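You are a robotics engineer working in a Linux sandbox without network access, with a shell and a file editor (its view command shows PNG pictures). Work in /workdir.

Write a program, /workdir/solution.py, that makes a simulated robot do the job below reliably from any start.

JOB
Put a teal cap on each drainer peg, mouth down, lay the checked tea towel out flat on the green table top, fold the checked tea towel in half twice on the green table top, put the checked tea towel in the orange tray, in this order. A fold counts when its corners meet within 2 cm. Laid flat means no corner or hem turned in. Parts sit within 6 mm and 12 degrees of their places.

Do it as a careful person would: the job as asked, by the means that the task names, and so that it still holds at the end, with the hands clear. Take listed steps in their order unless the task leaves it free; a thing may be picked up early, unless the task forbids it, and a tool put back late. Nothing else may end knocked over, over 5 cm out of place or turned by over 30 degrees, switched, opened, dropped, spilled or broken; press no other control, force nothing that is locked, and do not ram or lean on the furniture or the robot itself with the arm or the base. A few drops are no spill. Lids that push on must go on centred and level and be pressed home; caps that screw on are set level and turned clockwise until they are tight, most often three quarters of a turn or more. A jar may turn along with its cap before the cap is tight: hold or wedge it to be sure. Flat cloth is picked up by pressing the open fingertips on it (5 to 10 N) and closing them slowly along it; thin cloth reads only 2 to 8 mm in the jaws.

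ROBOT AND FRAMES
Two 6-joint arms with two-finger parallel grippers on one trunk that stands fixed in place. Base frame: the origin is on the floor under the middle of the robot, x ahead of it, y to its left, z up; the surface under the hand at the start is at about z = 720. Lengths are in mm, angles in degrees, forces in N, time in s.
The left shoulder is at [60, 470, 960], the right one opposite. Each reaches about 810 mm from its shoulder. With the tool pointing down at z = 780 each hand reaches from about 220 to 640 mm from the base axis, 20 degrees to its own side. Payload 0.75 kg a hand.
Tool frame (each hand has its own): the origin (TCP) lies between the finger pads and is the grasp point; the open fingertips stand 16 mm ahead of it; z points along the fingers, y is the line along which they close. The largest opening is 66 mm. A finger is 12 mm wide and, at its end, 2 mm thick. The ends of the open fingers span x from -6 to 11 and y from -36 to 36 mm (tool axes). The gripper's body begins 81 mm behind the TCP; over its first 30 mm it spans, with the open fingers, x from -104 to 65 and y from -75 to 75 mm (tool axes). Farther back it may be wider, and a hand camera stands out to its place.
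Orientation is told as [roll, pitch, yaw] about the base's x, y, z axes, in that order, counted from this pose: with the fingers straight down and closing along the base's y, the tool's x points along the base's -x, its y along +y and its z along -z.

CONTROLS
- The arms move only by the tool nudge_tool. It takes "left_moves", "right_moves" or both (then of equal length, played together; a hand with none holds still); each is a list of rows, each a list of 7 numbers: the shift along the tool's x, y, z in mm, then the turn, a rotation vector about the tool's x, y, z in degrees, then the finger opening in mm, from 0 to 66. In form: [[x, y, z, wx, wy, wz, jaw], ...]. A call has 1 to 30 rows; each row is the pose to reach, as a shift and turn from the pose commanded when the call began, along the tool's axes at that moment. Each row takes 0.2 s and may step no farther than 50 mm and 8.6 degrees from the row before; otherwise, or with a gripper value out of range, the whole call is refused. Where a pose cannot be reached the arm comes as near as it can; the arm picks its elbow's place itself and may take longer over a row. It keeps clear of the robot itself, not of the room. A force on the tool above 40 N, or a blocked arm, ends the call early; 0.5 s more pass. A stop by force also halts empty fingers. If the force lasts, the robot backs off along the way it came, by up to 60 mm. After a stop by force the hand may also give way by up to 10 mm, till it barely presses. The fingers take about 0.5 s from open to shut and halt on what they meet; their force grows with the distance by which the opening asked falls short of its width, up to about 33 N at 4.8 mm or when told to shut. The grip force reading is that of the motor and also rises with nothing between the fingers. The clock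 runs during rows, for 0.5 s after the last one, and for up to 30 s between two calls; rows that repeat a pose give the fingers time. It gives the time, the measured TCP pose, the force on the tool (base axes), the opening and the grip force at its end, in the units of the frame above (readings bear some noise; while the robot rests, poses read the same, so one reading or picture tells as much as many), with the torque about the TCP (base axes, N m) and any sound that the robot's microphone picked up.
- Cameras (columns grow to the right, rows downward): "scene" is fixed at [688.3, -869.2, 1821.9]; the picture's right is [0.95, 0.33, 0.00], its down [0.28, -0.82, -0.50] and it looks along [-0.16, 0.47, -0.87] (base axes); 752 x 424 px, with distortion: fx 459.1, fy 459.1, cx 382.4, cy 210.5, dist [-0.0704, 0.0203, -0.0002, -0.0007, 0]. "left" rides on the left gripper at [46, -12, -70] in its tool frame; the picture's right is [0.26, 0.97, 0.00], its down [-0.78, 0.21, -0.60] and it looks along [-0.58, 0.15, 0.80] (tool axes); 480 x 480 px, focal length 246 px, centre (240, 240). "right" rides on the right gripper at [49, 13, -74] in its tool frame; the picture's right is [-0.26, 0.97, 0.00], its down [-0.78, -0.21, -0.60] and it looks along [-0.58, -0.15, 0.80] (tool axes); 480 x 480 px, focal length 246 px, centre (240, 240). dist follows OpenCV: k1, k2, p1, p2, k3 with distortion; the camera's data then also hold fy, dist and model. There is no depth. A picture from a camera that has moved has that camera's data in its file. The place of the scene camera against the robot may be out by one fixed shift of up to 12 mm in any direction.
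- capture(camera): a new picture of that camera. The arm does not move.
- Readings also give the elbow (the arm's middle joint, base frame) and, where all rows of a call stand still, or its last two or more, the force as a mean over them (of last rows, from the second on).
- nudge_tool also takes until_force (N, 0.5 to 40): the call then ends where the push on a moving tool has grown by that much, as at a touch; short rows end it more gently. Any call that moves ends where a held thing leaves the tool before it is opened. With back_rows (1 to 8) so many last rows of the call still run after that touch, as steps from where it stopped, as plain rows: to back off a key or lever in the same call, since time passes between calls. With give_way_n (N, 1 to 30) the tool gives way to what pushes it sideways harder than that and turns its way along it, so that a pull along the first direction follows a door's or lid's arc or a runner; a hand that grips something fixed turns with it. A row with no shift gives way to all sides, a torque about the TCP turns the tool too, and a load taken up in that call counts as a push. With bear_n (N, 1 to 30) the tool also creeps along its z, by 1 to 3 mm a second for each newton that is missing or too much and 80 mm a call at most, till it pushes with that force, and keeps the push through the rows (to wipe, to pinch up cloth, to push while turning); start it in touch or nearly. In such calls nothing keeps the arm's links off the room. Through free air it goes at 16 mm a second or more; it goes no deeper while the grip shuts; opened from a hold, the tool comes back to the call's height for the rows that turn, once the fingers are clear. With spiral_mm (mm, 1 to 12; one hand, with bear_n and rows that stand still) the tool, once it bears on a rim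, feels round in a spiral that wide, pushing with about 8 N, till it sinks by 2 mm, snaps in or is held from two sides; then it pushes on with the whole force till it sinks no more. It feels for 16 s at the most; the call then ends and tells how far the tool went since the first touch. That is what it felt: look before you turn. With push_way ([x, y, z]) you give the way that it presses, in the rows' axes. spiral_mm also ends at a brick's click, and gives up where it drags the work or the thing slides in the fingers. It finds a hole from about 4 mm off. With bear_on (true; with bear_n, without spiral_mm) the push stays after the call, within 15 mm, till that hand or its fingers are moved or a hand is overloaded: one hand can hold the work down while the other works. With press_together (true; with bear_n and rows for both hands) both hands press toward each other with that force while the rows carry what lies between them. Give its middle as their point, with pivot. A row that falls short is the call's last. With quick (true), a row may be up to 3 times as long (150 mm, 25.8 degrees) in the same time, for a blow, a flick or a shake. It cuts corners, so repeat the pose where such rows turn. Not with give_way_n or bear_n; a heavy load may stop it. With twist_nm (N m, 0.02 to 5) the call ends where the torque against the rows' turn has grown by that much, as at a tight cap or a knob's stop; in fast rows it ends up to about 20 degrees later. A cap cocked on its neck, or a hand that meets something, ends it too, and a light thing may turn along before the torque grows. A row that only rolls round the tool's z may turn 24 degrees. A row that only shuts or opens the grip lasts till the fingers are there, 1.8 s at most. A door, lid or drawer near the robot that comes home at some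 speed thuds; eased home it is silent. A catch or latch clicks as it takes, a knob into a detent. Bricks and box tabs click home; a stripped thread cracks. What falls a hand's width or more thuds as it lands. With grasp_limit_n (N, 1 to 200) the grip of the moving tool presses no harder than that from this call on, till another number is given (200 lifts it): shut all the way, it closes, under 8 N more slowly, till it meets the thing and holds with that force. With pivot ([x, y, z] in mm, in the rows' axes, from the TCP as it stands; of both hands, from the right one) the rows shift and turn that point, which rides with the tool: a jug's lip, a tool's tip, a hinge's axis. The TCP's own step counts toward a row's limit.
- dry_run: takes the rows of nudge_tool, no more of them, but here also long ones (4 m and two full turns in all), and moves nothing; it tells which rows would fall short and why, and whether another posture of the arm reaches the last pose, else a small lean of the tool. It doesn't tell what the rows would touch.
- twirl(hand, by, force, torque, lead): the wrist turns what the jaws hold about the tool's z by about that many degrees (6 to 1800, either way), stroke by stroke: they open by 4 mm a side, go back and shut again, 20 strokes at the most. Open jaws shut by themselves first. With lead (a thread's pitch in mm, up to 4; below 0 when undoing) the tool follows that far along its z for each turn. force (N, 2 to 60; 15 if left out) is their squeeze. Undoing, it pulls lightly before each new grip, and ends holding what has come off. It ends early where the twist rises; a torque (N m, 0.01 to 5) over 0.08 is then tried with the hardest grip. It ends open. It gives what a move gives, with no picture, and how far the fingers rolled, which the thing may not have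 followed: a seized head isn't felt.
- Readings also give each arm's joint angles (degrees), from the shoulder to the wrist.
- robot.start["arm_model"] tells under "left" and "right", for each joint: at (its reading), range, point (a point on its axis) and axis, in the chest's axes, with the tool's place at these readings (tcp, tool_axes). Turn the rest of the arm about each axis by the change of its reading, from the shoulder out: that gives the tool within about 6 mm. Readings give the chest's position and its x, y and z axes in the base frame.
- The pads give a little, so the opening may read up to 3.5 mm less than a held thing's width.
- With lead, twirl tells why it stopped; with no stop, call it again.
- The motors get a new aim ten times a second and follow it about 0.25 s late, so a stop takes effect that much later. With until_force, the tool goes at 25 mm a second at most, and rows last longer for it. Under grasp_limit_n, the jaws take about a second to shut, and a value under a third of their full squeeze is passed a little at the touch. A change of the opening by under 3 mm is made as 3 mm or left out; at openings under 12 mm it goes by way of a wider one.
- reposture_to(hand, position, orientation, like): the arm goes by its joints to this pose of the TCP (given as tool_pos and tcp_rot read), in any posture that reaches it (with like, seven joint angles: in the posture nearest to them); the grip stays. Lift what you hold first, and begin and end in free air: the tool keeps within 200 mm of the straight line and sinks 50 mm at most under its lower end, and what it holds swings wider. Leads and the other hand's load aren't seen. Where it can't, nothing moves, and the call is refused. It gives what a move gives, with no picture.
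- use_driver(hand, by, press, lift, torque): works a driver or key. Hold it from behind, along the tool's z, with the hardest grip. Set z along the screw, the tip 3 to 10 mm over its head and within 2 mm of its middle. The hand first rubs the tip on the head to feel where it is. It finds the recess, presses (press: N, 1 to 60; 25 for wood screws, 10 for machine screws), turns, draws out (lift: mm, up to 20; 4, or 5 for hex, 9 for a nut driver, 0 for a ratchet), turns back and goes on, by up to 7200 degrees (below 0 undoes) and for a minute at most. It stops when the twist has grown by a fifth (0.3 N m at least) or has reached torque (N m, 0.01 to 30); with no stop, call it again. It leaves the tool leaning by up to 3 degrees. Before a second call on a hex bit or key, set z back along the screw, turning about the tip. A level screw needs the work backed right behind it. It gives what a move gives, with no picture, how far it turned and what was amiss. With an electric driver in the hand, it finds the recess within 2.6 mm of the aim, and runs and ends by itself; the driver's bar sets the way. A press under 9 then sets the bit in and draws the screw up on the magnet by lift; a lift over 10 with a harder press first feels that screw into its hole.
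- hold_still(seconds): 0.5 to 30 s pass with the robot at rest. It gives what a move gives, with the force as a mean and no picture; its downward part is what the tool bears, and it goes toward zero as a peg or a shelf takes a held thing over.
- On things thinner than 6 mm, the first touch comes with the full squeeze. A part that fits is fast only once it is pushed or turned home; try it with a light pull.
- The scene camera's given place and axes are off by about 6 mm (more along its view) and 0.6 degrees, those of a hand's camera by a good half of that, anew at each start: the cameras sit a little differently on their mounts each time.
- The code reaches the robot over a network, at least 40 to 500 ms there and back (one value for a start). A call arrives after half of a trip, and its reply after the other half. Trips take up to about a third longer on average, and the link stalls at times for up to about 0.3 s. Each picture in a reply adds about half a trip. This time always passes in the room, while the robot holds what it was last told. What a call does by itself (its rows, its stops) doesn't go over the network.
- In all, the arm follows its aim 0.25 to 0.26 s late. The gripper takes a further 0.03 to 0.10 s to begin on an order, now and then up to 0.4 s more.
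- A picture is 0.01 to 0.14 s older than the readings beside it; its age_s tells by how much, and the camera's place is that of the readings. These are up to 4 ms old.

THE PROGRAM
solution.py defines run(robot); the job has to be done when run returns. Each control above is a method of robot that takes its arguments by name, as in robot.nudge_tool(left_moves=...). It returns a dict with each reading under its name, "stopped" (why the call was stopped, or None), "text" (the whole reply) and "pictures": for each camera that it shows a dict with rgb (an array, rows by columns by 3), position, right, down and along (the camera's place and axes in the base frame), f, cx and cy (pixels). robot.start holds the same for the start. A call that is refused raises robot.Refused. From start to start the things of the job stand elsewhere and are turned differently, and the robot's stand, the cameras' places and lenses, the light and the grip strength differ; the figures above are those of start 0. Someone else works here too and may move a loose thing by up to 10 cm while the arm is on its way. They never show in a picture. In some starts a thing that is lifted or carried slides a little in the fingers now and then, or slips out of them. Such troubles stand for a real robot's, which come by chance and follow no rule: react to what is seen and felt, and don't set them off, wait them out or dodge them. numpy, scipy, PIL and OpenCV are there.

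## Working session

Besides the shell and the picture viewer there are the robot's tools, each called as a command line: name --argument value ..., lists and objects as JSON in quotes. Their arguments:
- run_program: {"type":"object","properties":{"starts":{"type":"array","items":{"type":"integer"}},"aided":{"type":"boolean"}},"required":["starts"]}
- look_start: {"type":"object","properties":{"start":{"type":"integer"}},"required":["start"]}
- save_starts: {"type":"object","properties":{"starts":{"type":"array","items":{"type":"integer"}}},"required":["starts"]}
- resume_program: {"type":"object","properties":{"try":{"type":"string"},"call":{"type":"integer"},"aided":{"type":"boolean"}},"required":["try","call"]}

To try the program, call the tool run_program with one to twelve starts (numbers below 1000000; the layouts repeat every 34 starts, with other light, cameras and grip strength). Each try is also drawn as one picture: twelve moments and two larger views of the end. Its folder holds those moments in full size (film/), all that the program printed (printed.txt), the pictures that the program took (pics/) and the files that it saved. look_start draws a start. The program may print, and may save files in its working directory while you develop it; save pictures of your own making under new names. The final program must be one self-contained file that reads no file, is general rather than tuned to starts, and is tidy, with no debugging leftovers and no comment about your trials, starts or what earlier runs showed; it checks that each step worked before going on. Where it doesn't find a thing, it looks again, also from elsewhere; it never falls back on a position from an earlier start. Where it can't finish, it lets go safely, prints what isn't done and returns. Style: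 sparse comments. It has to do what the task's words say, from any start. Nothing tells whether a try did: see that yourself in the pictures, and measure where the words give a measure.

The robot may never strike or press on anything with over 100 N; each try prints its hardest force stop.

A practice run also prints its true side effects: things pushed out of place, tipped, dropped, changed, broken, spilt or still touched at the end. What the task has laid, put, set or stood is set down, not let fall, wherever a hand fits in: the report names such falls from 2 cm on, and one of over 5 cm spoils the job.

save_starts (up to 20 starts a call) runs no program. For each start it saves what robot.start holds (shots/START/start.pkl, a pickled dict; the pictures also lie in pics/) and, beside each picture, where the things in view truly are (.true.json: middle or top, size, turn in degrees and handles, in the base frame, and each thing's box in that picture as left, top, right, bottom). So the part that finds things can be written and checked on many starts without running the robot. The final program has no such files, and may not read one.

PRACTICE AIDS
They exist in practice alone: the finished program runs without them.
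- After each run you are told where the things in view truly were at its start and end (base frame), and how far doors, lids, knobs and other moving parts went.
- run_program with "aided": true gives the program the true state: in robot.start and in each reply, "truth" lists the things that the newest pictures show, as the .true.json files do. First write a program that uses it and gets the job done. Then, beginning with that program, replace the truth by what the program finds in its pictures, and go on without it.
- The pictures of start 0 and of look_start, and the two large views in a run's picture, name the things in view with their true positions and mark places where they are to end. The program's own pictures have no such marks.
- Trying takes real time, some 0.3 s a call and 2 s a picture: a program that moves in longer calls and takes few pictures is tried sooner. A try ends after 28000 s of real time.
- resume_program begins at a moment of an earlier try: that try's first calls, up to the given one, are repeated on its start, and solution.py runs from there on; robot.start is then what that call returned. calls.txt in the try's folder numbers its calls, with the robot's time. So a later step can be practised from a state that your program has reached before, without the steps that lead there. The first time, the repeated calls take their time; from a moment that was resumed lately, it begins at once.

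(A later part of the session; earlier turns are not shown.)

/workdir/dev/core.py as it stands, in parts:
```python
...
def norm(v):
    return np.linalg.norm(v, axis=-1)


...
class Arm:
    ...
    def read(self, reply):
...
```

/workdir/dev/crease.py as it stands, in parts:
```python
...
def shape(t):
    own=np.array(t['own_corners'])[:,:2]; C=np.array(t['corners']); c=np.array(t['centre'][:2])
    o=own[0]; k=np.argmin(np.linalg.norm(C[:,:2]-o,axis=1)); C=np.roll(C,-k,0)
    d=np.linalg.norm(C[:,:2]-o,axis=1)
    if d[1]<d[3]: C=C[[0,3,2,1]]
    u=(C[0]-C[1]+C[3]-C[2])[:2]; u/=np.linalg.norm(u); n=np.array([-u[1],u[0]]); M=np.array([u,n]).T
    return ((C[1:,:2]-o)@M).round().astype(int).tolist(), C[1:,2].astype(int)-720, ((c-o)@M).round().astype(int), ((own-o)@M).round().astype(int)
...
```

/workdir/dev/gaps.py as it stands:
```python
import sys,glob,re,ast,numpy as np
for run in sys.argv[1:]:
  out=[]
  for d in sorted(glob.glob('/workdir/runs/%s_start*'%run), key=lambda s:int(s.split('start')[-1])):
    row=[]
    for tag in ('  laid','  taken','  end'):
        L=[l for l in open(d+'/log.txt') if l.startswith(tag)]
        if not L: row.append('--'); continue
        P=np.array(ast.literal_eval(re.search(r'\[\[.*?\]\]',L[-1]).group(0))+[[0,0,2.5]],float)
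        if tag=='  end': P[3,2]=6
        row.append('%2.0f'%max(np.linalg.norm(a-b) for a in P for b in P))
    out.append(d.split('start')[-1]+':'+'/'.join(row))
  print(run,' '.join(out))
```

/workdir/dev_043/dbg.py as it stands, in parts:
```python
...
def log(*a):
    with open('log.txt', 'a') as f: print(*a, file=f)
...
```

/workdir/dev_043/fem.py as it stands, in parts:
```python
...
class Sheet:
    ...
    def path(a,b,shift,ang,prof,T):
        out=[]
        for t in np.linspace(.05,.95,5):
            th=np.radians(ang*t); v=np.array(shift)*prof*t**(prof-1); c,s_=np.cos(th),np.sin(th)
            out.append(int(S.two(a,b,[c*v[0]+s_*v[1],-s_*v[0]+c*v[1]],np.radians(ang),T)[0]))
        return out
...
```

```bash
cd /workdir; export OMP_NUM_THREADS=1; python3 dev/gaps.py 073; for s in 274 277 279 273; do echo == $s; grep -v "^ *f \|calibrate" runs/073_start$s/log.txt | cut -c1-220 | tail -42; done
```

```text
073 272:16/13/15 273:18/17/12 274:18/17/29 275:19/17/12 276:14/12/14 277:16/15/12 278:24/23/18 279:17/16/14 280:14/14/14 281:15/15/14 282:23/22/18 283:16/15/12
== 274
174 folds 0
178 inspect flat [451, 123] top 8 [314, 315, 461, 456, 573, 539]
182 inspect flat [451, 123] top 8 [314, 315, 461, 456, 573, 539]
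192 pinch [(5.2, [2, -1, 1, 12]), (4.4, [0, -1, 1, 11])]
201 inspect strip [471, 126, 2] 90 top 16 gaps [-15, 3] [-15, 0] len 462
201 folds 1
205 inspect strip [471, 126, 2] 90 top 16 gaps [-15, 3] [-15, 0] len 462
205 folds 1
209 inspect strip [471, 126, 2] 90 top 16 gaps [-15, 3] [-15, 0] len 462
222 inspect strip [550, 87, 2] 160 top 16 gaps [-16, 2] [-16, 0] len 460
FOUND None theta -20 corner [1, 2] bend [6, -156] [[0, 0, 1], [16, 0, 3]]
  scoop floor 0.8 miss [0.3, 0.8, 0.9] F [-6, -6, 5] [[0, 0, 1], [16, 0, 3]]
  scoop floor 0.8 miss [0.0, -1.8, -5.6] F [1, 0, -7] [[0, 0, 1], [16, 0, 3]]
  crease [[-1, 0, 1], [15, -1, 3]] 2.2
  raised [[-2, -3, 1], [13, -3, 3]] 65.9
  lead [[1, 0, 0], [-2, 2, -1], [-1, -2, -3]] [[6, -2, 22], [18, -5, 27]]
  clamped [[7, 0, 20], [21, -4, 31]] 2.6
  lifted [[4, -3, 56], [18, -7, 66]] flap 28.0 [28, 8, -22] 257
  high guess [-1, -3] found [-4, 1] end [-3, -146]
  mirror [34.6, 33.7, 111.2] {'k': -1}
  low was [-4, 1] found None u -18
  low was [-4, 1] found [-4, 3] u -18
  down [[1, -17, 37], [-20, -12, 36], [-14, 2, 1]] tip [-32, -31] swing -1
  open [[-3, -11, 31], [-21, -7, 32], [-15, 1, 1]]
  laid [[2, -6, 2], [-14, 2, 4], [-15, 1, 1]]
286 inspect at [540, 114, 2] [[7, -2, -1], [-6, 4, 2], [7, -8, 0], [-7, 4, -1]] open 0.27 top 28 max 18
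286 folds 2
293 inspect at [540, 114, 2] [[7, -2, -1], [-6, 4, 2], [7, -8, 0], [-7, 4, -1]] open 0.27 top 28 max 18
306 inspect at [483, 212, 2] [[2, 6, -1], [-4, -6, 2], [7, 6, 0], [-4, -6, -1]] open 0.26 top 30 max 17
PACKET [1, 2] 68 [[2, -5, 2], [-14, 1, 4], [-14, 1, 1]]
  scoop floor 0.7 miss [2.3, -0.9, 2.0] F [-7, -8, 5] [[2, -4, 2], [-14, 1, 4], [-15, 1, 1]]
  scoop floor 0.7 miss [-1.2, -3.0, -8.2] F [7, 6, -8] [[2, -4, 2], [-14, 1, 4], [-15, 1, 1]]
326 inspect at [483, 212, 2] [[2, 6, -1], [-4, -6, 2], [6, 6, 0], [-5, -6, -1]] open 0.26 top 29 max 17
PACKET [7, 18] 68 [[1, -4, 2], [-14, 1, 4], [-15, 2, 1]]
  scoop floor 1.0 miss [6.9, -4.7, 0.8] F [-7, -8, 6] [[1, -4, 2], [-14, 1, 4], [-15, 2, 1]]
  scoop floor 1.0 miss [-0.9, -3.3, -12.5] F [8, 7, -9] [[1, -4, 2], [-13, 1, 4], [-15, 2, 1]]
  taken [[1, -4, 2], [-14, 1, 4], [-15, 2, 1]] 3.3 [-81, 562]
  rim [[-16, 0, 5], [-25, 1, 4], [-15, 1, 1]] 3.3 [-83, 225]
  in [[-22, 3, 10], [-29, 3, 8], [-17, 3, 5]] 3.3 [-81, 81]
  end [[-22, 3, 10], [-29, 3, 8], [-18, 3, 5]] 65.9 [-81, 82] 1.0189189928096891 True
359 take_stock ([], 0, [[373, -450, 759], [370, -400, 759], [370, -349, 759], [372, -300, 759], [370, -250, 759]])
END 549.0 at [483, -269, 7] [[2, 17, -2], [-1, -12, 1], [-1, -5, 3], [-1, -1, -2]] open 0.27 top 36 max 29
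== 277
255 inspect strip [550, 88, 2] 160 top 16 gaps [-12, 1] [-7, -1] len 461
FOUND None theta -20 corner [-2, 2] bend [0, -157] [[0, 0, 1], [7, 1, 5]]
  scoop floor 0.8 miss [-2.0, 1.1, -0.6] F [-3, -7, 4] [[0, 0, 1], [7, 1, 5]]
  scoop floor 0.8 miss [-3.1, -0.3, -6.7] F [-1, -1, -6] [[0, 0, 1], [7, 1, 5]]
  crease [[-1, 0, 1], [7, 1, 5]] 2.0
  raised [[-2, -1, 1], [7, -1, 4]] 66.0
  lead [[0, 0, 0], [0, 2, 0], [-6, -3, -3]] [[29, -2, 44], [30, -7, 44]]
  clamped [[20, 5, 29], [20, 0, 33]] 2.3
  lifted [[15, 3, 61], [17, -2, 65]] flap 15.3 [15, 4, -29] 290
  down [[-447, 2, 36], [-446, -4, 39], [-12, 1, 1]] tip [-432, -21] swing 180
  open [[-446, 7, 34], [-447, 5, 38], [-12, 1, 1]]
  laid [[-466, 11, 1], [-460, 12, 3], [-12, 1, 1]]
304 inspect strip [550, 92, 2] 158 top 16 gaps [-12, 1] [-6, -1] len 460
312 inspect strip [550, 92, 2] 158 top 16 gaps [-12, 1] [-6, -1] len 460
FOUND None theta -21 corner [-1, 1] bend [-2, -157] [[0, 0, 1], [6, 1, 3]]
  scoop floor 0.6 miss [2.0, 0.5, 0.1] F [-4, -7, 5] [[0, 0, 1], [6, 1, 3]]
  scoop floor 0.6 miss [-0.4, -1.8, -6.7] F [3, 7, -8] [[0, 0, 1], [6, 1, 3]]
  crease [[0, 0, 1], [5, 1, 3]] 2.0
  raised [[-2, -1, 1], [5, -1, 3]] 65.7
  lead [[2, -2, 3], [-1, 0, 1], [-4, -1, -3]] [[7, 3, 20], [9, -2, 22]]
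  clamped [[8, 2, 27], [15, -2, 32]] 2.3
  lifted [[7, -2, 62], [14, -4, 66]] flap 26.5 [28, 2, -26] 348
  high guess [0, 0] found [-3, -1] end [-9, -150]
  mirror [28.0, 36.9, 111.0] {'k': -1}
  low was [-4, -1] found None u -24
  low was [-4, -1] found [-4, 2] u -24
  down [[2, -16, 36], [-10, -11, 31], [-12, 0, 1]] tip [-32, -33] swing 2
  open [[1, -8, 26], [-11, -6, 26], [-12, 0, 1]]
  laid [[3, -4, 5], [-7, -1, 3], [-12, 0, 1]]
373 inspect at [550, 112, 2] [[4, 0, -2], [-3, 2, 0], [5, -6, 2], [-7, 4, -2]] open 0.27 top 28 max 16
373 folds 2
380 inspect at [550, 112, 2] [[4, 0, -2], [-3, 2, 0], [5, -6, 2], [-7, 4, -2]] open 0.27 top 28 max 16
393 inspect at [481, 214, 2] [[1, 4, -2], [-1, -2, 0], [4, 4, 2], [-4, -6, -2]] open 0.26 top 28 max 14
PACKET [0, 0] 71 [[1, -3, 5], [-7, 0, 3], [-12, 1, 1]]
  scoop floor 0.0 miss [0.5, 0.2, 0.5] F [-8, -7, 5] [[2, -3, 5], [-7, 0, 3], [-12, 1, 1]]
  scoop floor 0.0 miss [-2.7, -2.3, -10.4] F [7, 6, -8] [[2, -3, 5], [-7, 0, 3], [-12, 1, 1]]
  taken [[2, -2, 5], [-8, 1, 3], [-12, 1, 1]] 3.1 [-129, 618]
  rim [[-7, 4, 5], [-7, 0, 4], [-12, 1, 1]] 3.1 [-71, 244]
  in [[-10, 6, 10], [-9, 1, 8], [-12, 2, 5]] 3.1 [-79, 96]
  end [[-10, 6, 10], [-10, 1, 8], [-12, 2, 5]] 65.8 [-79, 95] 1.0466618366733194 True
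423 take_stock ([], 0, [[420, -500, 759], [419, -451, 759], [421, -399, 759], [421, -350, 759], [421, -300, 759]])
END 689.4 at [533, -305, 7] [[2, 8, -1], [1, -2, 1], [-4, -2, 3], [0, -4, -2]] open 0.27 top 32 max 12
== 279
150 inspect flat [461, 144] top 6 [317, 317, 460, 454, 569, 543]
164 inspect flat [453, 118] top 5 [315, 315, 462, 461, 571, 547]
168 inspect flat [453, 118] top 5 [315, 315, 462, 461, 571, 547]
168 folds 0
172 inspect flat [453, 118] top 5 [315, 315, 462, 461, 571, 547]
176 inspect flat [453, 118] top 5 [315, 315, 462, 461, 571, 547]
183 pinch [(4.0, [1, 0, 1, 11]), (4.0, [2, 2, 2, 11])]
192 inspect strip [478, 121, 2] 89 top 15 gaps [-14, 0] [-13, -1] len 462
192 folds 1
196 inspect strip [478, 121, 2] 89 top 15 gaps [-14, 0] [-13, -1] len 462
196 folds 1
200 inspect strip [478, 121, 2] 89 top 15 gaps [-14, 0] [-13, -1] len 462
213 inspect strip [552, 88, 2] 161 top 15 gaps [-13, -1] [-13, -1] len 462
225 inspect strip [552, 88, 2] 161 top 15 gaps [-13, -1] [-13, -1] len 462
FOUND None theta -18 corner [-1, -1] bend [0, -154] [[0, 0, 1], [13, 1, 3]]
  scoop floor 1.6 miss [-1.3, -0.8, -0.6] F [-4, -7, 5] [[0, 0, 1], [13, 1, 3]]
  scoop floor 1.6 miss [-2.3, -2.5, -7.5] F [-1, -2, -5] [[0, 0, 1], [13, 1, 3]]
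  crease [[-1, -1, 1], [13, 0, 3]] 2.1
  raised [[-1, -1, 1], [13, -1, 4]] 65.9
  lead [[1, 0, 1], [-1, 0, 0], [-3, -2, -2]] [[6, -2, 15], [16, -5, 24]]
  clamped [[10, -1, 19], [21, -5, 32]] 2.5
  lifted [[7, -3, 53], [19, -7, 66]] flap 28.7 [26, 11, -19] 262
  high guess [-5, -2] found [-9, 2] end [-12, -153]
  mirror [30.2, 35.2, 112.6] {'k': -1}
  low was [-9, 2] found None u -19
  low was [-9, 2] found [-7, 3] u -19
  down [[1, -13, 27], [-18, -11, 33], [-13, -1, 1]] tip [-35, -29] swing -1
  open [[-2, -12, 27], [-19, -6, 31], [-13, -1, 1]]
  laid [[0, -7, 7], [-15, 1, 4], [-13, -1, 1]]
286 inspect at [546, 112, 3] [[7, 0, -2], [-7, 6, 1], [5, -8, 4], [-6, 2, -2]] open 0.27 top 30 max 18
286 folds 2
293 inspect at [546, 112, 3] [[7, 0, -2], [-7, 6, 1], [5, -8, 4], [-6, 2, -2]] open 0.27 top 30 max 18
306 inspect at [486, 207, 2] [[2, 7, 0], [-6, -6, 2], [6, 5, 0], [-2, -6, -2]] open 0.26 top 29 max 16
PACKET [2, 5] 68 [[0, -5, 3], [-15, 1, 4], [-14, -1, 1]]
  scoop floor 2.0 miss [-1.2, -0.1, -0.6] F [-8, -8, 4] [[0, -5, 3], [-15, 1, 4], [-14, -1, 1]]
  scoop floor 2.0 miss [-2.7, -1.6, -10.6] F [7, 8, -9] [[0, -5, 3], [-15, 1, 4], [-14, -1, 1]]
  taken [[0, -5, 3], [-15, 1, 4], [-14, -1, 1]] 3.8 [-81, 558]
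  rim [[-4, -3, 6], [-15, 1, 4], [-13, -2, 1]] 3.6 [-81, 245]
  in [[-9, 3, 9], [-14, 1, 8], [-13, -1, 5]] 3.6 [-82, 98]
  end [[-9, 3, 9], [-14, 1, 8], [-13, 0, 5]] 65.9 [-82, 98] 1.027838532411078 True
339 take_stock ([], 0, [[370, -449, 759], [370, -399, 759], [370, -350, 759], [369, -299, 759], [369, -250, 759]])
END 643.7 at [485, -253, 7] [[1, 9, -1], [0, -5, 1], [-2, 0, 2], [1, -4, -2]] open 0.27 top 31 max 14
== 273
132 inspect flat [420, 238] top 5 [311, 316, 439, 463, 545, 551]
145 inspect flat [460, 144] top 6 [316, 316, 462, 456, 569, 546]
158 inspect flat [450, 120] top 5 [316, 316, 462, 460, 572, 546]
162 inspect flat [450, 120] top 5 [316, 316, 462, 460, 572, 546]
162 folds 0
166 inspect flat [450, 120] top 5 [316, 316, 462, 460, 572, 546]
170 inspect flat [450, 120] top 5 [316, 316, 462, 460, 572, 546]
178 pinch [(3.1, [1, 0, 0, 9]), (4.2, [1, 0, 1, 12])]
187 inspect strip [472, 122, 2] 88 top 15 gaps [-13, 0] [-14, 0] len 461
187 folds 1
191 inspect strip [472, 122, 2] 88 top 15 gaps [-13, 0] [-14, 0] len 461
191 folds 1
195 inspect strip [472, 122, 2] 88 top 15 gaps [-13, 0] [-14, 0] len 461
208 inspect strip [550, 91, 2] 160 top 16 gaps [-13, 0] [-15, -1] len 461
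FOUND None theta -20 corner [1, 2] bend [9, -153] [[0, 0, 1], [15, 1, 3]]
  scoop floor 0.2 miss [2.2, -2.6, -1.0] F [-4, -7, 6] [[0, 0, 1], [15, 1, 3]]
  scoop floor 0.2 miss [-1.8, -2.0, -7.5] F [1, -1, -7] [[0, 0, 1], [15, 1, 3]]
  crease [[0, -2, 1], [13, -2, 3]] 2.0
  raised [[-1, -3, 1], [13, -3, 4]] 66.1
  lead [[1, 0, 1], [-1, -1, 1], [-5, -2, -3]] [[6, -2, 17], [16, -6, 23]]
  clamped [[10, -1, 20], [22, -6, 31]] 2.5
  lifted [[8, -2, 54], [21, -8, 64]] flap 27.6 [27, 7, -19] 245
  high guess [1, 2] found [-2, -2] end [-5, -156]
  mirror [35.5, 35.1, 114.3] {'k': -1}
  low was [-2, -2] found None u -18
  low was [-2, -2] found [-1, 2] u -18
  down [[2, -17, 28], [-19, -16, 33], [-13, -1, 1]] tip [-30, -32] swing -1
  open [[1, -13, 24], [-16, -12, 28], [-13, -1, 1]]
  laid [[3, -10, 2], [-12, -5, 4], [-13, -1, 1]]
269 inspect at [538, 110, 2] [[6, 2, -1], [-6, 1, 2], [6, -8, 0], [-6, 5, -1]] open 0.27 top 29 max 18
269 folds 2
276 inspect at [538, 110, 2] [[6, 2, -1], [-6, 1, 2], [6, -8, 0], [-6, 5, -1]] open 0.27 top 29 max 18
289 inspect at [478, 214, 2] [[-2, 6, -1], [-2, -6, 2], [8, 6, 0], [-4, -6, -1]] open 0.26 top 28 max 18
PACKET [-1, -1] 70 [[3, -8, 2], [-12, -4, 4], [-13, -2, 1]]
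  scoop floor 0.5 miss [0.7, -0.4, -0.3] F [-7, -6, 5] [[3, -9, 2], [-12, -4, 4], [-13, -2, 1]]
  scoop floor 0.5 miss [-1.1, -1.3, -8.7] F [2, 0, -6] [[3, -9, 2], [-12, -4, 4], [-13, -2, 1]]
  taken [[3, -8, 2], [-12, -4, 4], [-13, -2, 1]] 2.5 [-87, 566]
  rim [[-6, -5, 4], [-13, -5, 4], [-13, -2, 1]] 2.5 [-74, 255]
  in [[-9, -1, 10], [-11, -5, 8], [-12, 0, 5]] 2.5 [-76, 108]
  end [[-9, -1, 10], [-11, -5, 8], [-12, 0, 5]] 65.8 [-76, 108] 1.0501681384476584 True
321 take_stock ([], 0, [[369, -449, 759], [370, -400, 759], [368, -351, 759], [369, -300, 759], [370, -249, 759]])
END 589.4 at [488, -245, 7] [[-2, 8, -1], [4, -3, 1], [0, -1, 3], [-2, -4, -2]] open 0.27 top 30 max 12
```

```bash
cd /workdir; export OMP_NUM_THREADS=1; for s in 278 282; do echo == $s; grep -v "^ *f \|calibrate" runs/073_start$s/log.txt | cut -c1-220 | tail -34; done; grep -h "low was" runs/073_start*/log.txt | cut -c1-80; cat dev/gaps.py; cat dev/tab.py
```

```text
== 278
171 inspect strip [472, 74, 2] 90 top 15 gaps [-12, 0] [-14, -3] len 462
171 folds 1
175 inspect strip [472, 74, 2] 90 top 15 gaps [-12, 0] [-14, -3] len 462
175 folds 1
179 inspect strip [472, 74, 2] 90 top 15 gaps [-12, 0] [-14, -3] len 462
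192 inspect strip [552, 88, 2] 160 top 15 gaps [-13, 0] [-13, -2] len 460
FOUND None theta -20 corner [-1, 2] bend [4, -147] [[0, 0, 1], [13, 3, 3]]
  scoop floor 3.0 miss [0.3, 1.7, 0.7] F [-5, -7, 4] [[0, 1, 1], [13, 3, 3]]
  scoop floor 3.0 miss [-1.7, -1.8, -8.2] F [2, 5, -7] [[0, 1, 1], [13, 3, 3]]
  crease [[0, 1, 1], [13, 3, 3]] 2.2
  raised [[-2, 0, 1], [10, 2, 4]] 66.0
  lead [[-1, 2, -2], [-2, 3, -2], [-2, -4, -2]] [[15, -2, 32], [21, -7, 34]]
  clamped [[12, 3, 23], [22, -1, 28]] 2.5
  lifted [[9, 1, 57], [19, -3, 62]] flap 22.1 [22, 4, -23] 228
  high guess [1, 4] found [-3, -1] end [-1, -155]
  mirror [32.6, 33.8, 107.7] {'k': -1}
  low was [-3, -1] found None u -18
  low was [-3, -1] found [-1, 0] u -18
  down [[2, -16, 29], [-15, -16, 32], [-12, -1, 1]] tip [-25, -34] swing -1
  open [[7, -15, 21], [-10, -13, 26], [-12, -1, 1]]
  laid [[9, -13, 1], [-4, -7, 3], [-12, -1, 1]]
256 inspect at [542, 98, 2] [[3, 4, 0], [-3, -1, 2], [8, -11, 0], [-9, 7, 0]] open 0.27 top 31 max 25
256 folds 2
263 inspect at [542, 98, 2] [[3, 4, 0], [-3, -1, 2], [8, -11, 0], [-9, 7, 0]] open 0.27 top 31 max 25
276 inspect at [481, 212, 2] [[-4, 4, 0], [1, -2, 2], [9, 8, 0], [-7, -8, 0]] open 0.27 top 27 max 23
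PACKET [0, 0] 69 [[8, -11, 1], [-4, -7, 3], [-12, -1, 1]]
  scoop floor 1.7 miss [-0.5, 0.7, 0.1] F [-7, -8, 5] [[9, -10, 1], [-4, -7, 3], [-12, -1, 1]]
  scoop floor 1.7 miss [-3.9, -3.0, -10.9] F [6, 5, -9] [[8, -11, 1], [-4, -7, 3], [-12, -1, 1]]
  taken [[9, -10, 1], [-4, -7, 3], [-12, 0, 1]] 9.0 [-135, 610]
  rim [[10, -9, 1], [-3, -7, 3], [-13, -1, 1]] 8.1 [-74, 234]
  in [[1, -1, 8], [-3, -6, 7], [-17, 1, 5]] 8.1 [-80, 89]
  end [[1, -1, 8], [-3, -6, 7], [-17, 1, 5]] 66.0 [-80, 88] 1.03897257839626 True
308 take_stock ([], 0, [[423, -502, 759], [422, -452, 759], [420, -400, 759], [420, -353, 759], [421, -301, 759]])
END 419.3 at [534, -311, 6] [[-2, 5, -1], [4, 2, 1], [0, 6, 2], [-2, -12, -1]] open 0.26 top 32 max 18
== 282
182 folds 1
186 inspect strip [474, 75, 2] 89 top 15 gaps [-11, 0] [-12, 0] len 462
186 folds 1
190 inspect strip [474, 75, 2] 89 top 15 gaps [-11, 0] [-12, 0] len 462
203 inspect strip [548, 92, 2] 161 top 15 gaps [-12, 0] [-12, 0] len 462
211 inspect strip [548, 92, 2] 161 top 15 gaps [-12, 0] [-12, 0] len 462
FOUND None theta -19 corner [0, 1] bend [4, -152] [[0, 0, 1], [12, 0, 3]]
  scoop floor 0.8 miss [-2.4, 2.5, -0.0] F [-4, -6, 4] [[0, 0, 1], [13, 0, 3]]
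  scoop floor 0.8 miss [-4.8, -1.2, -8.0] F [3, 4, -8] [[0, 0, 1], [13, 0, 3]]
  crease [[0, 0, 1], [12, 0, 3]] 2.1
  raised [[-1, 0, 1], [11, -1, 3]] 65.7
  lead [[1, -1, 0], [0, 1, 1], [-6, -4, -2]] [[7, -1, 19], [15, -6, 26]]
  clamped [[9, 0, 19], [19, -4, 32]] 2.5
  lifted [[4, -7, 60], [16, -7, 65]] flap 21.9 [28, 0, -22] 247
  high guess [5, 3] found [-3, -3] end [-4, -156]
  mirror [28.0, 34.8, 110.2] {'k': -1}
  low was [-3, -3] found [-3, -1] u -18
  low was [-3, -1] found [-3, -1] u -18
  down [[6, -19, 31], [-12, -15, 32], [-12, -1, 1]] tip [-26, -35] swing -1
  open [[8, -14, 27], [-9, -11, 31], [-12, -1, 1]]
  laid [[9, -10, 2], [-1, -3, 3], [-12, -1, 1]]
276 inspect at [543, 106, 2] [[2, 3, -1], [0, 0, 1], [8, -9, 0], [-10, 6, -1]] open 0.27 top 27 max 23
276 folds 2
283 inspect at [543, 106, 2] [[2, 3, -1], [0, 0, 1], [8, -9, 0], [-10, 6, -1]] open 0.27 top 27 max 23
297 inspect at [478, 211, 2] [[-2, 2, -1], [0, -1, 1], [8, 8, 0], [-6, -10, -1]] open 0.27 top 28 max 22
PACKET [0, 0] 72 [[9, -8, 2], [-2, -4, 3], [-12, -1, 1]]
  scoop floor 0.8 miss [1.7, -0.2, 1.0] F [-7, -8, 4] [[9, -8, 2], [-1, -3, 3], [-12, -1, 1]]
  scoop floor 0.8 miss [-1.5, -3.0, -10.0] F [8, 6, -9] [[9, -8, 2], [-1, -3, 3], [-12, -1, 1]]
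  taken [[9, -8, 2], [-1, -3, 3], [-12, -1, 1]] 3.9 [-138, 611]
  rim [[9, -6, 3], [-1, -3, 3], [-13, -1, 1]] 3.8 [-64, 239]
  in [[1, 4, 8], [-2, 0, 7], [-17, 2, 5]] 3.9 [-72, 91]
  end [[1, 4, 8], [-2, 0, 7], [-17, 2, 5]] 65.7 [-72, 91] 1.0188574787434728 True
329 take_stock ([], 0, [[420, -501, 759], [421, -450, 759], [420, -401, 759], [420, -351, 759], [419, -299, 759]])
END 458.4 at [544, -310, 6] [[2, 4, -1], [2, 2, 1], [-2, 6, 2], [0, -12, -1]] open 0.27 top 33 max 18
  low was [1, -1] found None u -20
  low was [1, -1] found [1, 1] u -20
  low was [-2, -2] found None u -18
  low was [-2, -2] found [-1, 2] u -18
  low was [-4, 1] found None u -18
  low was [-4, 1] found [-4, 3] u -18
  low was [-5, 3] found None u -17
  low was [-5, 3] found [-4, 3] u -17
  low was [2, 0] found None u -20
  low was [2, 0] found [2, -1] u -20
  low was [-4, -1] found None u -24
  low was [-4, -1] found [-4, 2] u -24
  low was [-3, -1] found None u -18
  low was [-3, -1] found [-1, 0] u -18
  low was [-9, 2] found None u -19
  low was [-9, 2] found [-7, 3] u -19
  low was [-7, -1] found None u -21
  low was [-7, -1] found [-8, 1] u -21
  low was [-7, -2] found None u -20
  low was [-7, -2] found [-5, 1] u -20
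  low was [-3, -3] found [-3, -1] u -18
  low was [-3, -1] found [-3, -1] u -18
  low was [-2, 1] found None u -18
  low was [-2, 1] found [-1, 3] u -18
import sys,glob,re,ast,numpy as np
for run in sys.argv[1:]:
  out=[]
  for d in sorted(glob.glob('/workdir/runs/%s_start*'%run), key=lambda s:int(s.split('start')[-1])):
    row=[]
    for tag in ('  laid','  taken','  end'):
        L=[l for l in open(d+'/log.txt') if l.startswith(tag)]
        if not L: row.append('--'); continue
        P=np.array(ast.literal_eval(re.search(r'\[\[.*?\]\]',L[-1]).group(0))+[[0,0,2.5]],float)
        if tag=='  end': P[3,2]=6
        row.append('%2.0f'%max(np.linalg.norm(a-b) for a in P for b in P))
    out.append(d.split('start')[-1]+':'+'/'.join(row))
  print(run,' '.join(out))
import sys,glob,re,numpy as np
rows=[]
for run in sys.argv[1:]:
    for d in sorted(glob.glob('/workdir/runs/%s_start*'%run)):
        L=open(d+'/log.txt').read().split('\n'); g={}
        for l in L:
            for tag in ('down','open','laid','taken','rim','in','end'):
                if l.startswith('  '+tag+' '):
                    g[tag]=np.array(eval(l[l.index('[['):l.index(']]')+2])); g[tag+'_rest']=l[l.index(']]')+2:]
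            if l.startswith('  lifted'): g['flap']=re.search(r'flap (\S+)',l).group(1)
            if l.startswith('  shape'): g['shape']=l[8:]
        if 'end' in g:
            rows.append((g['laid'][1,0],run,d.split('start')[1],g))
for _,run,s,g in sorted(rows,key=lambda r:r[0]):
    print(run,s,'flap',g['flap'],'down',g['down'][:2,0],'tip',g['down_rest'].split('tip')[1].split('swing')[0].strip(),'laid',g['laid'][:2,0],g['laid'][:2,1],'w',g['taken_rest'].split()[0],'rim',g['rim'][:,0],'end',g['end'][:,0],g['end'][:2,1])
```

```bash
cd /workdir; export OMP_NUM_THREADS=1; cat > dev/tab5.py <<'E'
import sys,glob,re,numpy as np
rows=[]
for run in sys.argv[1:]:
    for d in sorted(glob.glob('/workdir/runs/%s_start*'%run)):
        L=open(d+'/log.txt').read().split('\n'); g={}
        for l in L:
            for tag in ('down','open','laid','taken','rim','in','end','clamped'):
                if l.startswith('  '+tag+' '):
                    g[tag]=np.array(eval(l[l.index('[['):l.index(']]')+2])); g[tag+'_rest']=l[l.index(']]')+2:]
            if l.startswith('  lifted'):
                m=re.search(r'flap (\S+) (\[.*\])',l); g['flap']=m.group(1); g['true']=eval(m.group(2))
            if l.startswith('  low was'): g['low']=l.split('found')[1].split('u')[0].strip()
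            if l.startswith('  mirror'): g['mirror']=eval(l[l.index('['):l.index(']')+1])
        if 'end' in g: rows.append((float(g['flap']),run,d.split('start')[1],g))
def gap(P,z=2.5):
    P=np.vstack([P,[0,0,z]]); return round(max(np.linalg.norm(a-b) for a in P for b in P))
for _,run,s,g in sorted(rows,key=lambda r:r[0]):
    print(run,s,'flap',g['flap'],g['true'],'mir',round(g['mirror'][0]),round(g['mirror'][1]),'low',g['low'],'tip',g['down_rest'].split('tip')[1].split('swing')[0].strip(),'down',g['down'][:2,0],'laid',g['laid'][:,0],g['laid'][:2,1],'end',g['end'][:,0],g['end'][:2,1],gap(g['laid']),gap(g['end'],6))
E
python3 dev/tab5.py 063 068 073
```

```text
073 282 flap 21.9 [28, 0, -22] mir 28 35 low [-3, -1] tip [-26, -35] down [  6 -12] laid [  9  -1 -12] [-10  -3] end [  1  -2 -17] [4 0] 23 18
073 278 flap 22.1 [22, 4, -23] mir 33 34 low [-1, 0] tip [-25, -34] down [  2 -15] laid [  9  -4 -12] [-13  -7] end [  1  -3 -17] [-1 -6] 24 18
068 268 flap 22.5 [27, 3, -27] mir 25 35 low [-1, -1] tip [-26, -33] down [ 3 -7] laid [  7  -2 -12] [2 4] end [  3   0 -15] [9 5] 20 20
073 275 flap 23.7 [22, 5, -24] mir 35 34 low [-4, 3] tip [-30, -32] down [  3 -17] laid [  5  -9 -12] [-7 -3] end [-10  -9 -12] [ 3 -4] 19 12
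068 266 flap 24.0 [22, 9, -27] mir 31 36 low [-5, 1] tip [-31, -30] down [  1 -18] laid [  6  -8 -13] [-1  5] end [  1  -8 -17] [11 11] 19 21
063 252 flap 25.1 [24, 6, -22] mir 40 34 low [-3, 2] tip [-28, -33] down [  3 -20] laid [  5 -12 -15] [-10  -2] end [-12 -24 -17] [2 2] 26 24
068 263 flap 25.3 [27, 4, -24] mir 27 35 low [-1, 2] tip [-28, -30] down [  2 -17] laid [  3 -13 -12] [-5  0] end [-11 -14 -14] [6 4] 17 15
063 250 flap 26.3 [28, 7, -22] mir 33 37 low [2, -1] tip [-26, -32] down [  2 -17] laid [  1 -15 -13] [-6  0] end [-20 -22 -13] [10  4] 17 23
068 270 flap 26.3 [24, 5, -25] mir 33 34 low [-6, 2] tip [-33, -30] down [  0 -17] laid [  1 -11 -13] [0 3] end [-13 -12 -12] [10  3] 15 17
063 258 flap 26.4 [26, 2, -22] mir 37 35 low [-4, 4] tip [-32, -27] down [  0 -21] laid [  4 -12 -13] [-5 -2] end [-17 -22 -15] [8 3] 18 22
068 262 flap 26.5 [32, 4, -17] mir 37 36 low [2, 1] tip [-25, -31] down [  0 -20] laid [  2 -15 -15] [-9 -4] end [-13 -23 -17] [ 0 -1] 19 23
073 277 flap 26.5 [28, 2, -26] mir 28 37 low [-4, 2] tip [-32, -33] down [  2 -10] laid [  3  -7 -12] [-4 -1] end [-10 -10 -12] [6 1] 16 12
063 257 flap 26.6 [25, 7, -26] mir 34 36 low [-4, 0] tip [-31, -31] down [  2 -17] laid [  1 -12 -11] [-1  2] end [-11 -12 -14] [8 2] 13 14
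063 249 flap 26.9 [27, 10, -23] mir 32 34 low [-2, -1] tip [-29, -34] down [  3 -16] laid [  4  -9 -14] [-6  0] end [-10 -10 -14] [7 3] 20 14
068 265 flap 27.2 [24, 8, -21] mir 34 33 low [-4, 1] tip [-33, -29] down [  1 -18] laid [  2 -13 -13] [-5 -2] end [-12 -13 -15] [ 4 -2] 16 15
063 256 flap 27.3 [28, 4, -22] mir 33 36 low [-1, 1] tip [-29, -30] down [  3 -16] laid [  2 -11 -11] [-6 -5] end [-10 -11 -11] [ 0 -6] 14 13
073 273 flap 27.6 [27, 7, -19] mir 36 35 low [-1, 2] tip [-30, -32] down [  2 -19] laid [  3 -12 -13] [-10  -5] end [ -9 -11 -12] [-1 -5] 18 12
063 259 flap 28.0 [27, 5, -23] mir 30 34 low [-6, 4] tip [-35, -28] down [  2 -20] laid [ -2 -16 -14] [-2  4] end [-23 -27 -17] [9 5] 17 28
073 274 flap 28.0 [28, 8, -22] mir 35 34 low [-4, 3] tip [-32, -31] down [  1 -20] laid [  2 -14 -15] [-6  2] end [-22 -29 -18] [3 3] 18 29
063 251 flap 28.1 [29, 8, -21] mir 30 34 low [-3, 0] tip [-31, -31] down [  1 -17] laid [  0 -12 -13] [-3  3] end [-12 -12 -11] [9 3] 13 15
063 255 flap 28.3 [30, 1, -22] mir 30 34 low [-1, 2] tip [-31, -29] down [  0 -16] laid [  1 -12 -13] [-3  0] end [-10 -10 -13] [9 2] 14 14
073 276 flap 28.4 [32, 4, -22] mir 30 35 low [2, -1] tip [-28, -33] down [  3 -16] laid [  1 -11 -12] [-3 -1] end [ -9 -12 -14] [5 0] 14 14
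068 260 flap 28.5 [26, 5, -22] mir 34 33 low [-4, 1] tip [-33, -31] down [ -1 -20] laid [  5 -11 -12] [-9 -3] end [-10 -11 -15] [ 2 -3] 22 16
073 279 flap 28.7 [26, 11, -19] mir 30 35 low [-7, 3] tip [-35, -29] down [  1 -18] laid [  0 -15 -13] [-7  1] end [ -9 -14 -13] [3 1] 17 14
063 254 flap 28.9 [25, 8, -19] mir 31 35 low [-4, 0] tip [-38, -31] down [ -5 -22] laid [  2 -10 -11] [-11  -1] end [-11 -12 -10] [5 2] 17 13
073 283 flap 28.9 [29, 4, -21] mir 31 35 low [-1, 3] tip [-30, -31] down [  2 -16] laid [  3 -10 -12] [-5 -1] end [ -9 -10 -12] [5 1] 16 12
063 253 flap 29.0 [27, 6, -18] mir 34 34 low [-5, 3] tip [-34, -28] down [  1 -19] laid [  2 -12 -12] [-2  0] end [-10 -13 -15] [10  3] 15 15
068 269 flap 29.3 [32, 4, -22] mir 29 34 low [0, -1] tip [-30, -32] down [ -1 -10] laid [  5  -5 -13] [-4 -5] end [-9 -9 -9] [5 1] 19 11
068 271 flap 29.3 [23, 10, -21] mir 36 34 low [-6, 0] tip [-37, -32] down [  0 -17] laid [  4  -9 -12] [-6 -2] end [ -9  -9 -10] [6 0] 17 12
068 267 flap 29.7 [28, 7, -23] mir 36 34 low [-5, 0] tip [-36, -30] down [  1 -17] laid [  2 -14 -14] [-8 -2] end [ -9 -12 -15] [ 3 -2] 17 15
068 264 flap 30.3 [29, 7, -26] mir 29 36 low [-2, 0] tip [-33, -32] down [  2 -17] laid [  4 -10 -13] [-1  1] end [-15 -12 -16] [12  3] 17 20
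073 280 flap 30.3 [25, 6, -22] mir 31 33 low [-8, 1] tip [-38, -31] down [  3 -16] laid [  0 -13 -12] [-4 -2] end [-12 -13 -13] [5 0] 14 14
073 272 flap 30.5 [34, 4, -20] mir 33 35 low [1, 1] tip [-30, -31] down [  3 -17] laid [  2 -13 -13] [-6 -3] end [ -8 -12 -15] [ 4 -1] 16 15
063 248 flap 30.6 [30, 4, -21] mir 29 34 low [-1, 1] tip [-32, -29] down [  2 -15] laid [  1  -9 -12] [-1  1] end [-11 -11 -13] [9 4] 14 15
068 261 flap 31.6 [29, 5, -20] mir 31 34 low [-3, 0] tip [-35, -33] down [  1 -12] laid [  3  -6 -11] [-9 -7] end [-7 -7 -9] [-1 -6] 17 9
073 281 flap 33.1 [30, 5, -18] mir 30 35 low [-5, 1] tip [-38, -30] down [  3 -19] laid [  1 -13 -12] [-7 -8] end [ -6 -11 -11] [-2 -8] 15 14
```

```bash
cd /workdir; export OMP_NUM_THREADS=1; ls runs/073_start274 | head -20; python3 - <<'E'
import sys
sys.path.insert(0,'dev')
import pickle,numpy as np
G={}
import os
os.makedirs('/tmp/fake_start274',exist_ok=True); os.chdir('/tmp/fake_start274')
exec(compile(open('/workdir/solution.py').read(),'s','exec'),G)
R=G['load_rec']('/workdir/runs/073_start274/rec.pkl')
for i in range(306,342):
    r=R[i]; print(i,r[0],{k:(len(v) if isinstance(v,list) else v) for k,v in r[1].items()}, r[2].get('right_width'), r[2].get('right_tool_pos'), r[2].get('stopped'))
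E
grep -h "  taken" runs/06[38]_start*/log.txt runs/073_start*/log.txt | sed 's/.*\]\] //' | cut -d' ' -f1 | sort -n | tr '\n' ' '
```

```text
c133.jpg
c144.jpg
c157.jpg
c170.jpg
c174.jpg
c178.jpg
c182.jpg
c201.jpg
c205.jpg
c209.jpg
c222.jpg
c286.jpg
c293.jpg
c306.jpg
c326.jpg
calls.txt
film
film.png
log.txt
pics
306 capture {'camera': 'scene'} None None None
307 nudge_tool {'left_moves': 7} 65.9 [463.1, -62.3, 921.1] None
308 nudge_tool {'right_moves': 7} 65.9 [436.6, -65.5, 851.2] None
309 capture {'camera': 'right'} None None None
310 nudge_tool {'right_moves': 4} 65.9 [466.1, -42.7, 828.8] None
311 nudge_tool {'right_moves': 6} 65.9 [473.2, -27.5, 769.4] None
312 nudge_tool {'right_moves': 2} 65.9 [474.0, -28.6, 768.7] None
313 nudge_tool {'right_moves': 2} 65.9 [472.1, -30.6, 766.4] None
314 nudge_tool {'right_moves': 8} 65.1 [472.7, -29.3, 756.9] None
315 nudge_tool {'right_moves': 9} 65.9 [485.8, -1.6, 761.1] None
316 capture {'camera': 'right'} None None None
317 nudge_tool {'right_moves': 5} 65.9 [483.6, -0.9, 768.1] None
318 capture {'camera': 'right'} None None None
319 nudge_tool {'right_moves': 7} 1.9 [480.3, -12.9, 749.1] None
320 nudge_tool {'right_moves': 2, 'grasp_limit_n': 200} 1.9 [480.4, -12.6, 749.4] None
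321 nudge_tool {'right_moves': 3} 30.0 [480.4, -12.2, 749.9] None
322 nudge_tool {'right_moves': 10} 30.0 [459.4, -59.7, 816.0] None
323 nudge_tool {'left_moves': 7, 'right_moves': 7} 65.9 [462.8, -63.7, 922.1] None
324 capture {'camera': 'left'} None None None
325 capture {'camera': 'right'} None None None
326 capture {'camera': 'scene'} None None None
327 nudge_tool {'left_moves': 7} 65.9 [462.9, -63.0, 922.4] None
328 nudge_tool {'right_moves': 7} 65.9 [440.4, -67.5, 839.8] None
329 capture {'camera': 'right'} None None None
330 nudge_tool {'right_moves': 4} 65.9 [478.7, -27.2, 825.0] None
331 nudge_tool {'right_moves': 6} 65.9 [484.8, -10.5, 767.7] None
332 nudge_tool {'right_moves': 2} 65.9 [485.0, -10.6, 767.7] None
333 nudge_tool {'right_moves': 2} 65.9 [484.2, -11.0, 768.3] None
334 nudge_tool {'right_moves': 2} 65.9 [482.9, -11.8, 767.0] None
335 nudge_tool {'right_moves': 8} 65.1 [484.3, -12.5, 757.1] None
336 nudge_tool {'right_moves': 9} 65.9 [501.3, 11.8, 757.6] None
337 capture {'camera': 'right'} None None None
338 nudge_tool {'right_moves': 5} 65.9 [495.1, 16.1, 764.1] None
339 capture {'camera': 'right'} None None None
340 nudge_tool {'right_moves': 7} 3.3 [491.8, 4.5, 747.1] None
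341 nudge_tool {'right_moves': 2, 'grasp_limit_n': 200} 3.3 [491.8, 4.7, 747.3] None
2.1 2.1 2.4 2.5 2.6 2.7 2.8 2.9 3.0 3.0 3.0 3.0 3.0 3.0 3.0 3.1 3.1 3.1 3.2 3.3 3.4 3.5 3.6 3.6 3.7 3.8 3.8 3.8 3.9 3.9 4.1 4.4 8.3 9.0 10.0 10.7 
```

```bash
cd /workdir; export OMP_NUM_THREADS=1; python3 - <<'E'
import cv2,numpy as np
im=cv2.imread('/workdir/runs/073_start274/strip.jpg')
if im is None: im=cv2.imread('/workdir/runs/073_start274/strip.png')
n=im.shape[1]//240; print(n)
t=[im[:,240*i:240*i+240] for i in range(n)][-12:]
cv2.imwrite('/workdir/v/m.png',np.vstack([np.hstack(t[:6]),np.hstack(t[6:])]))
E
```

```text
21
```

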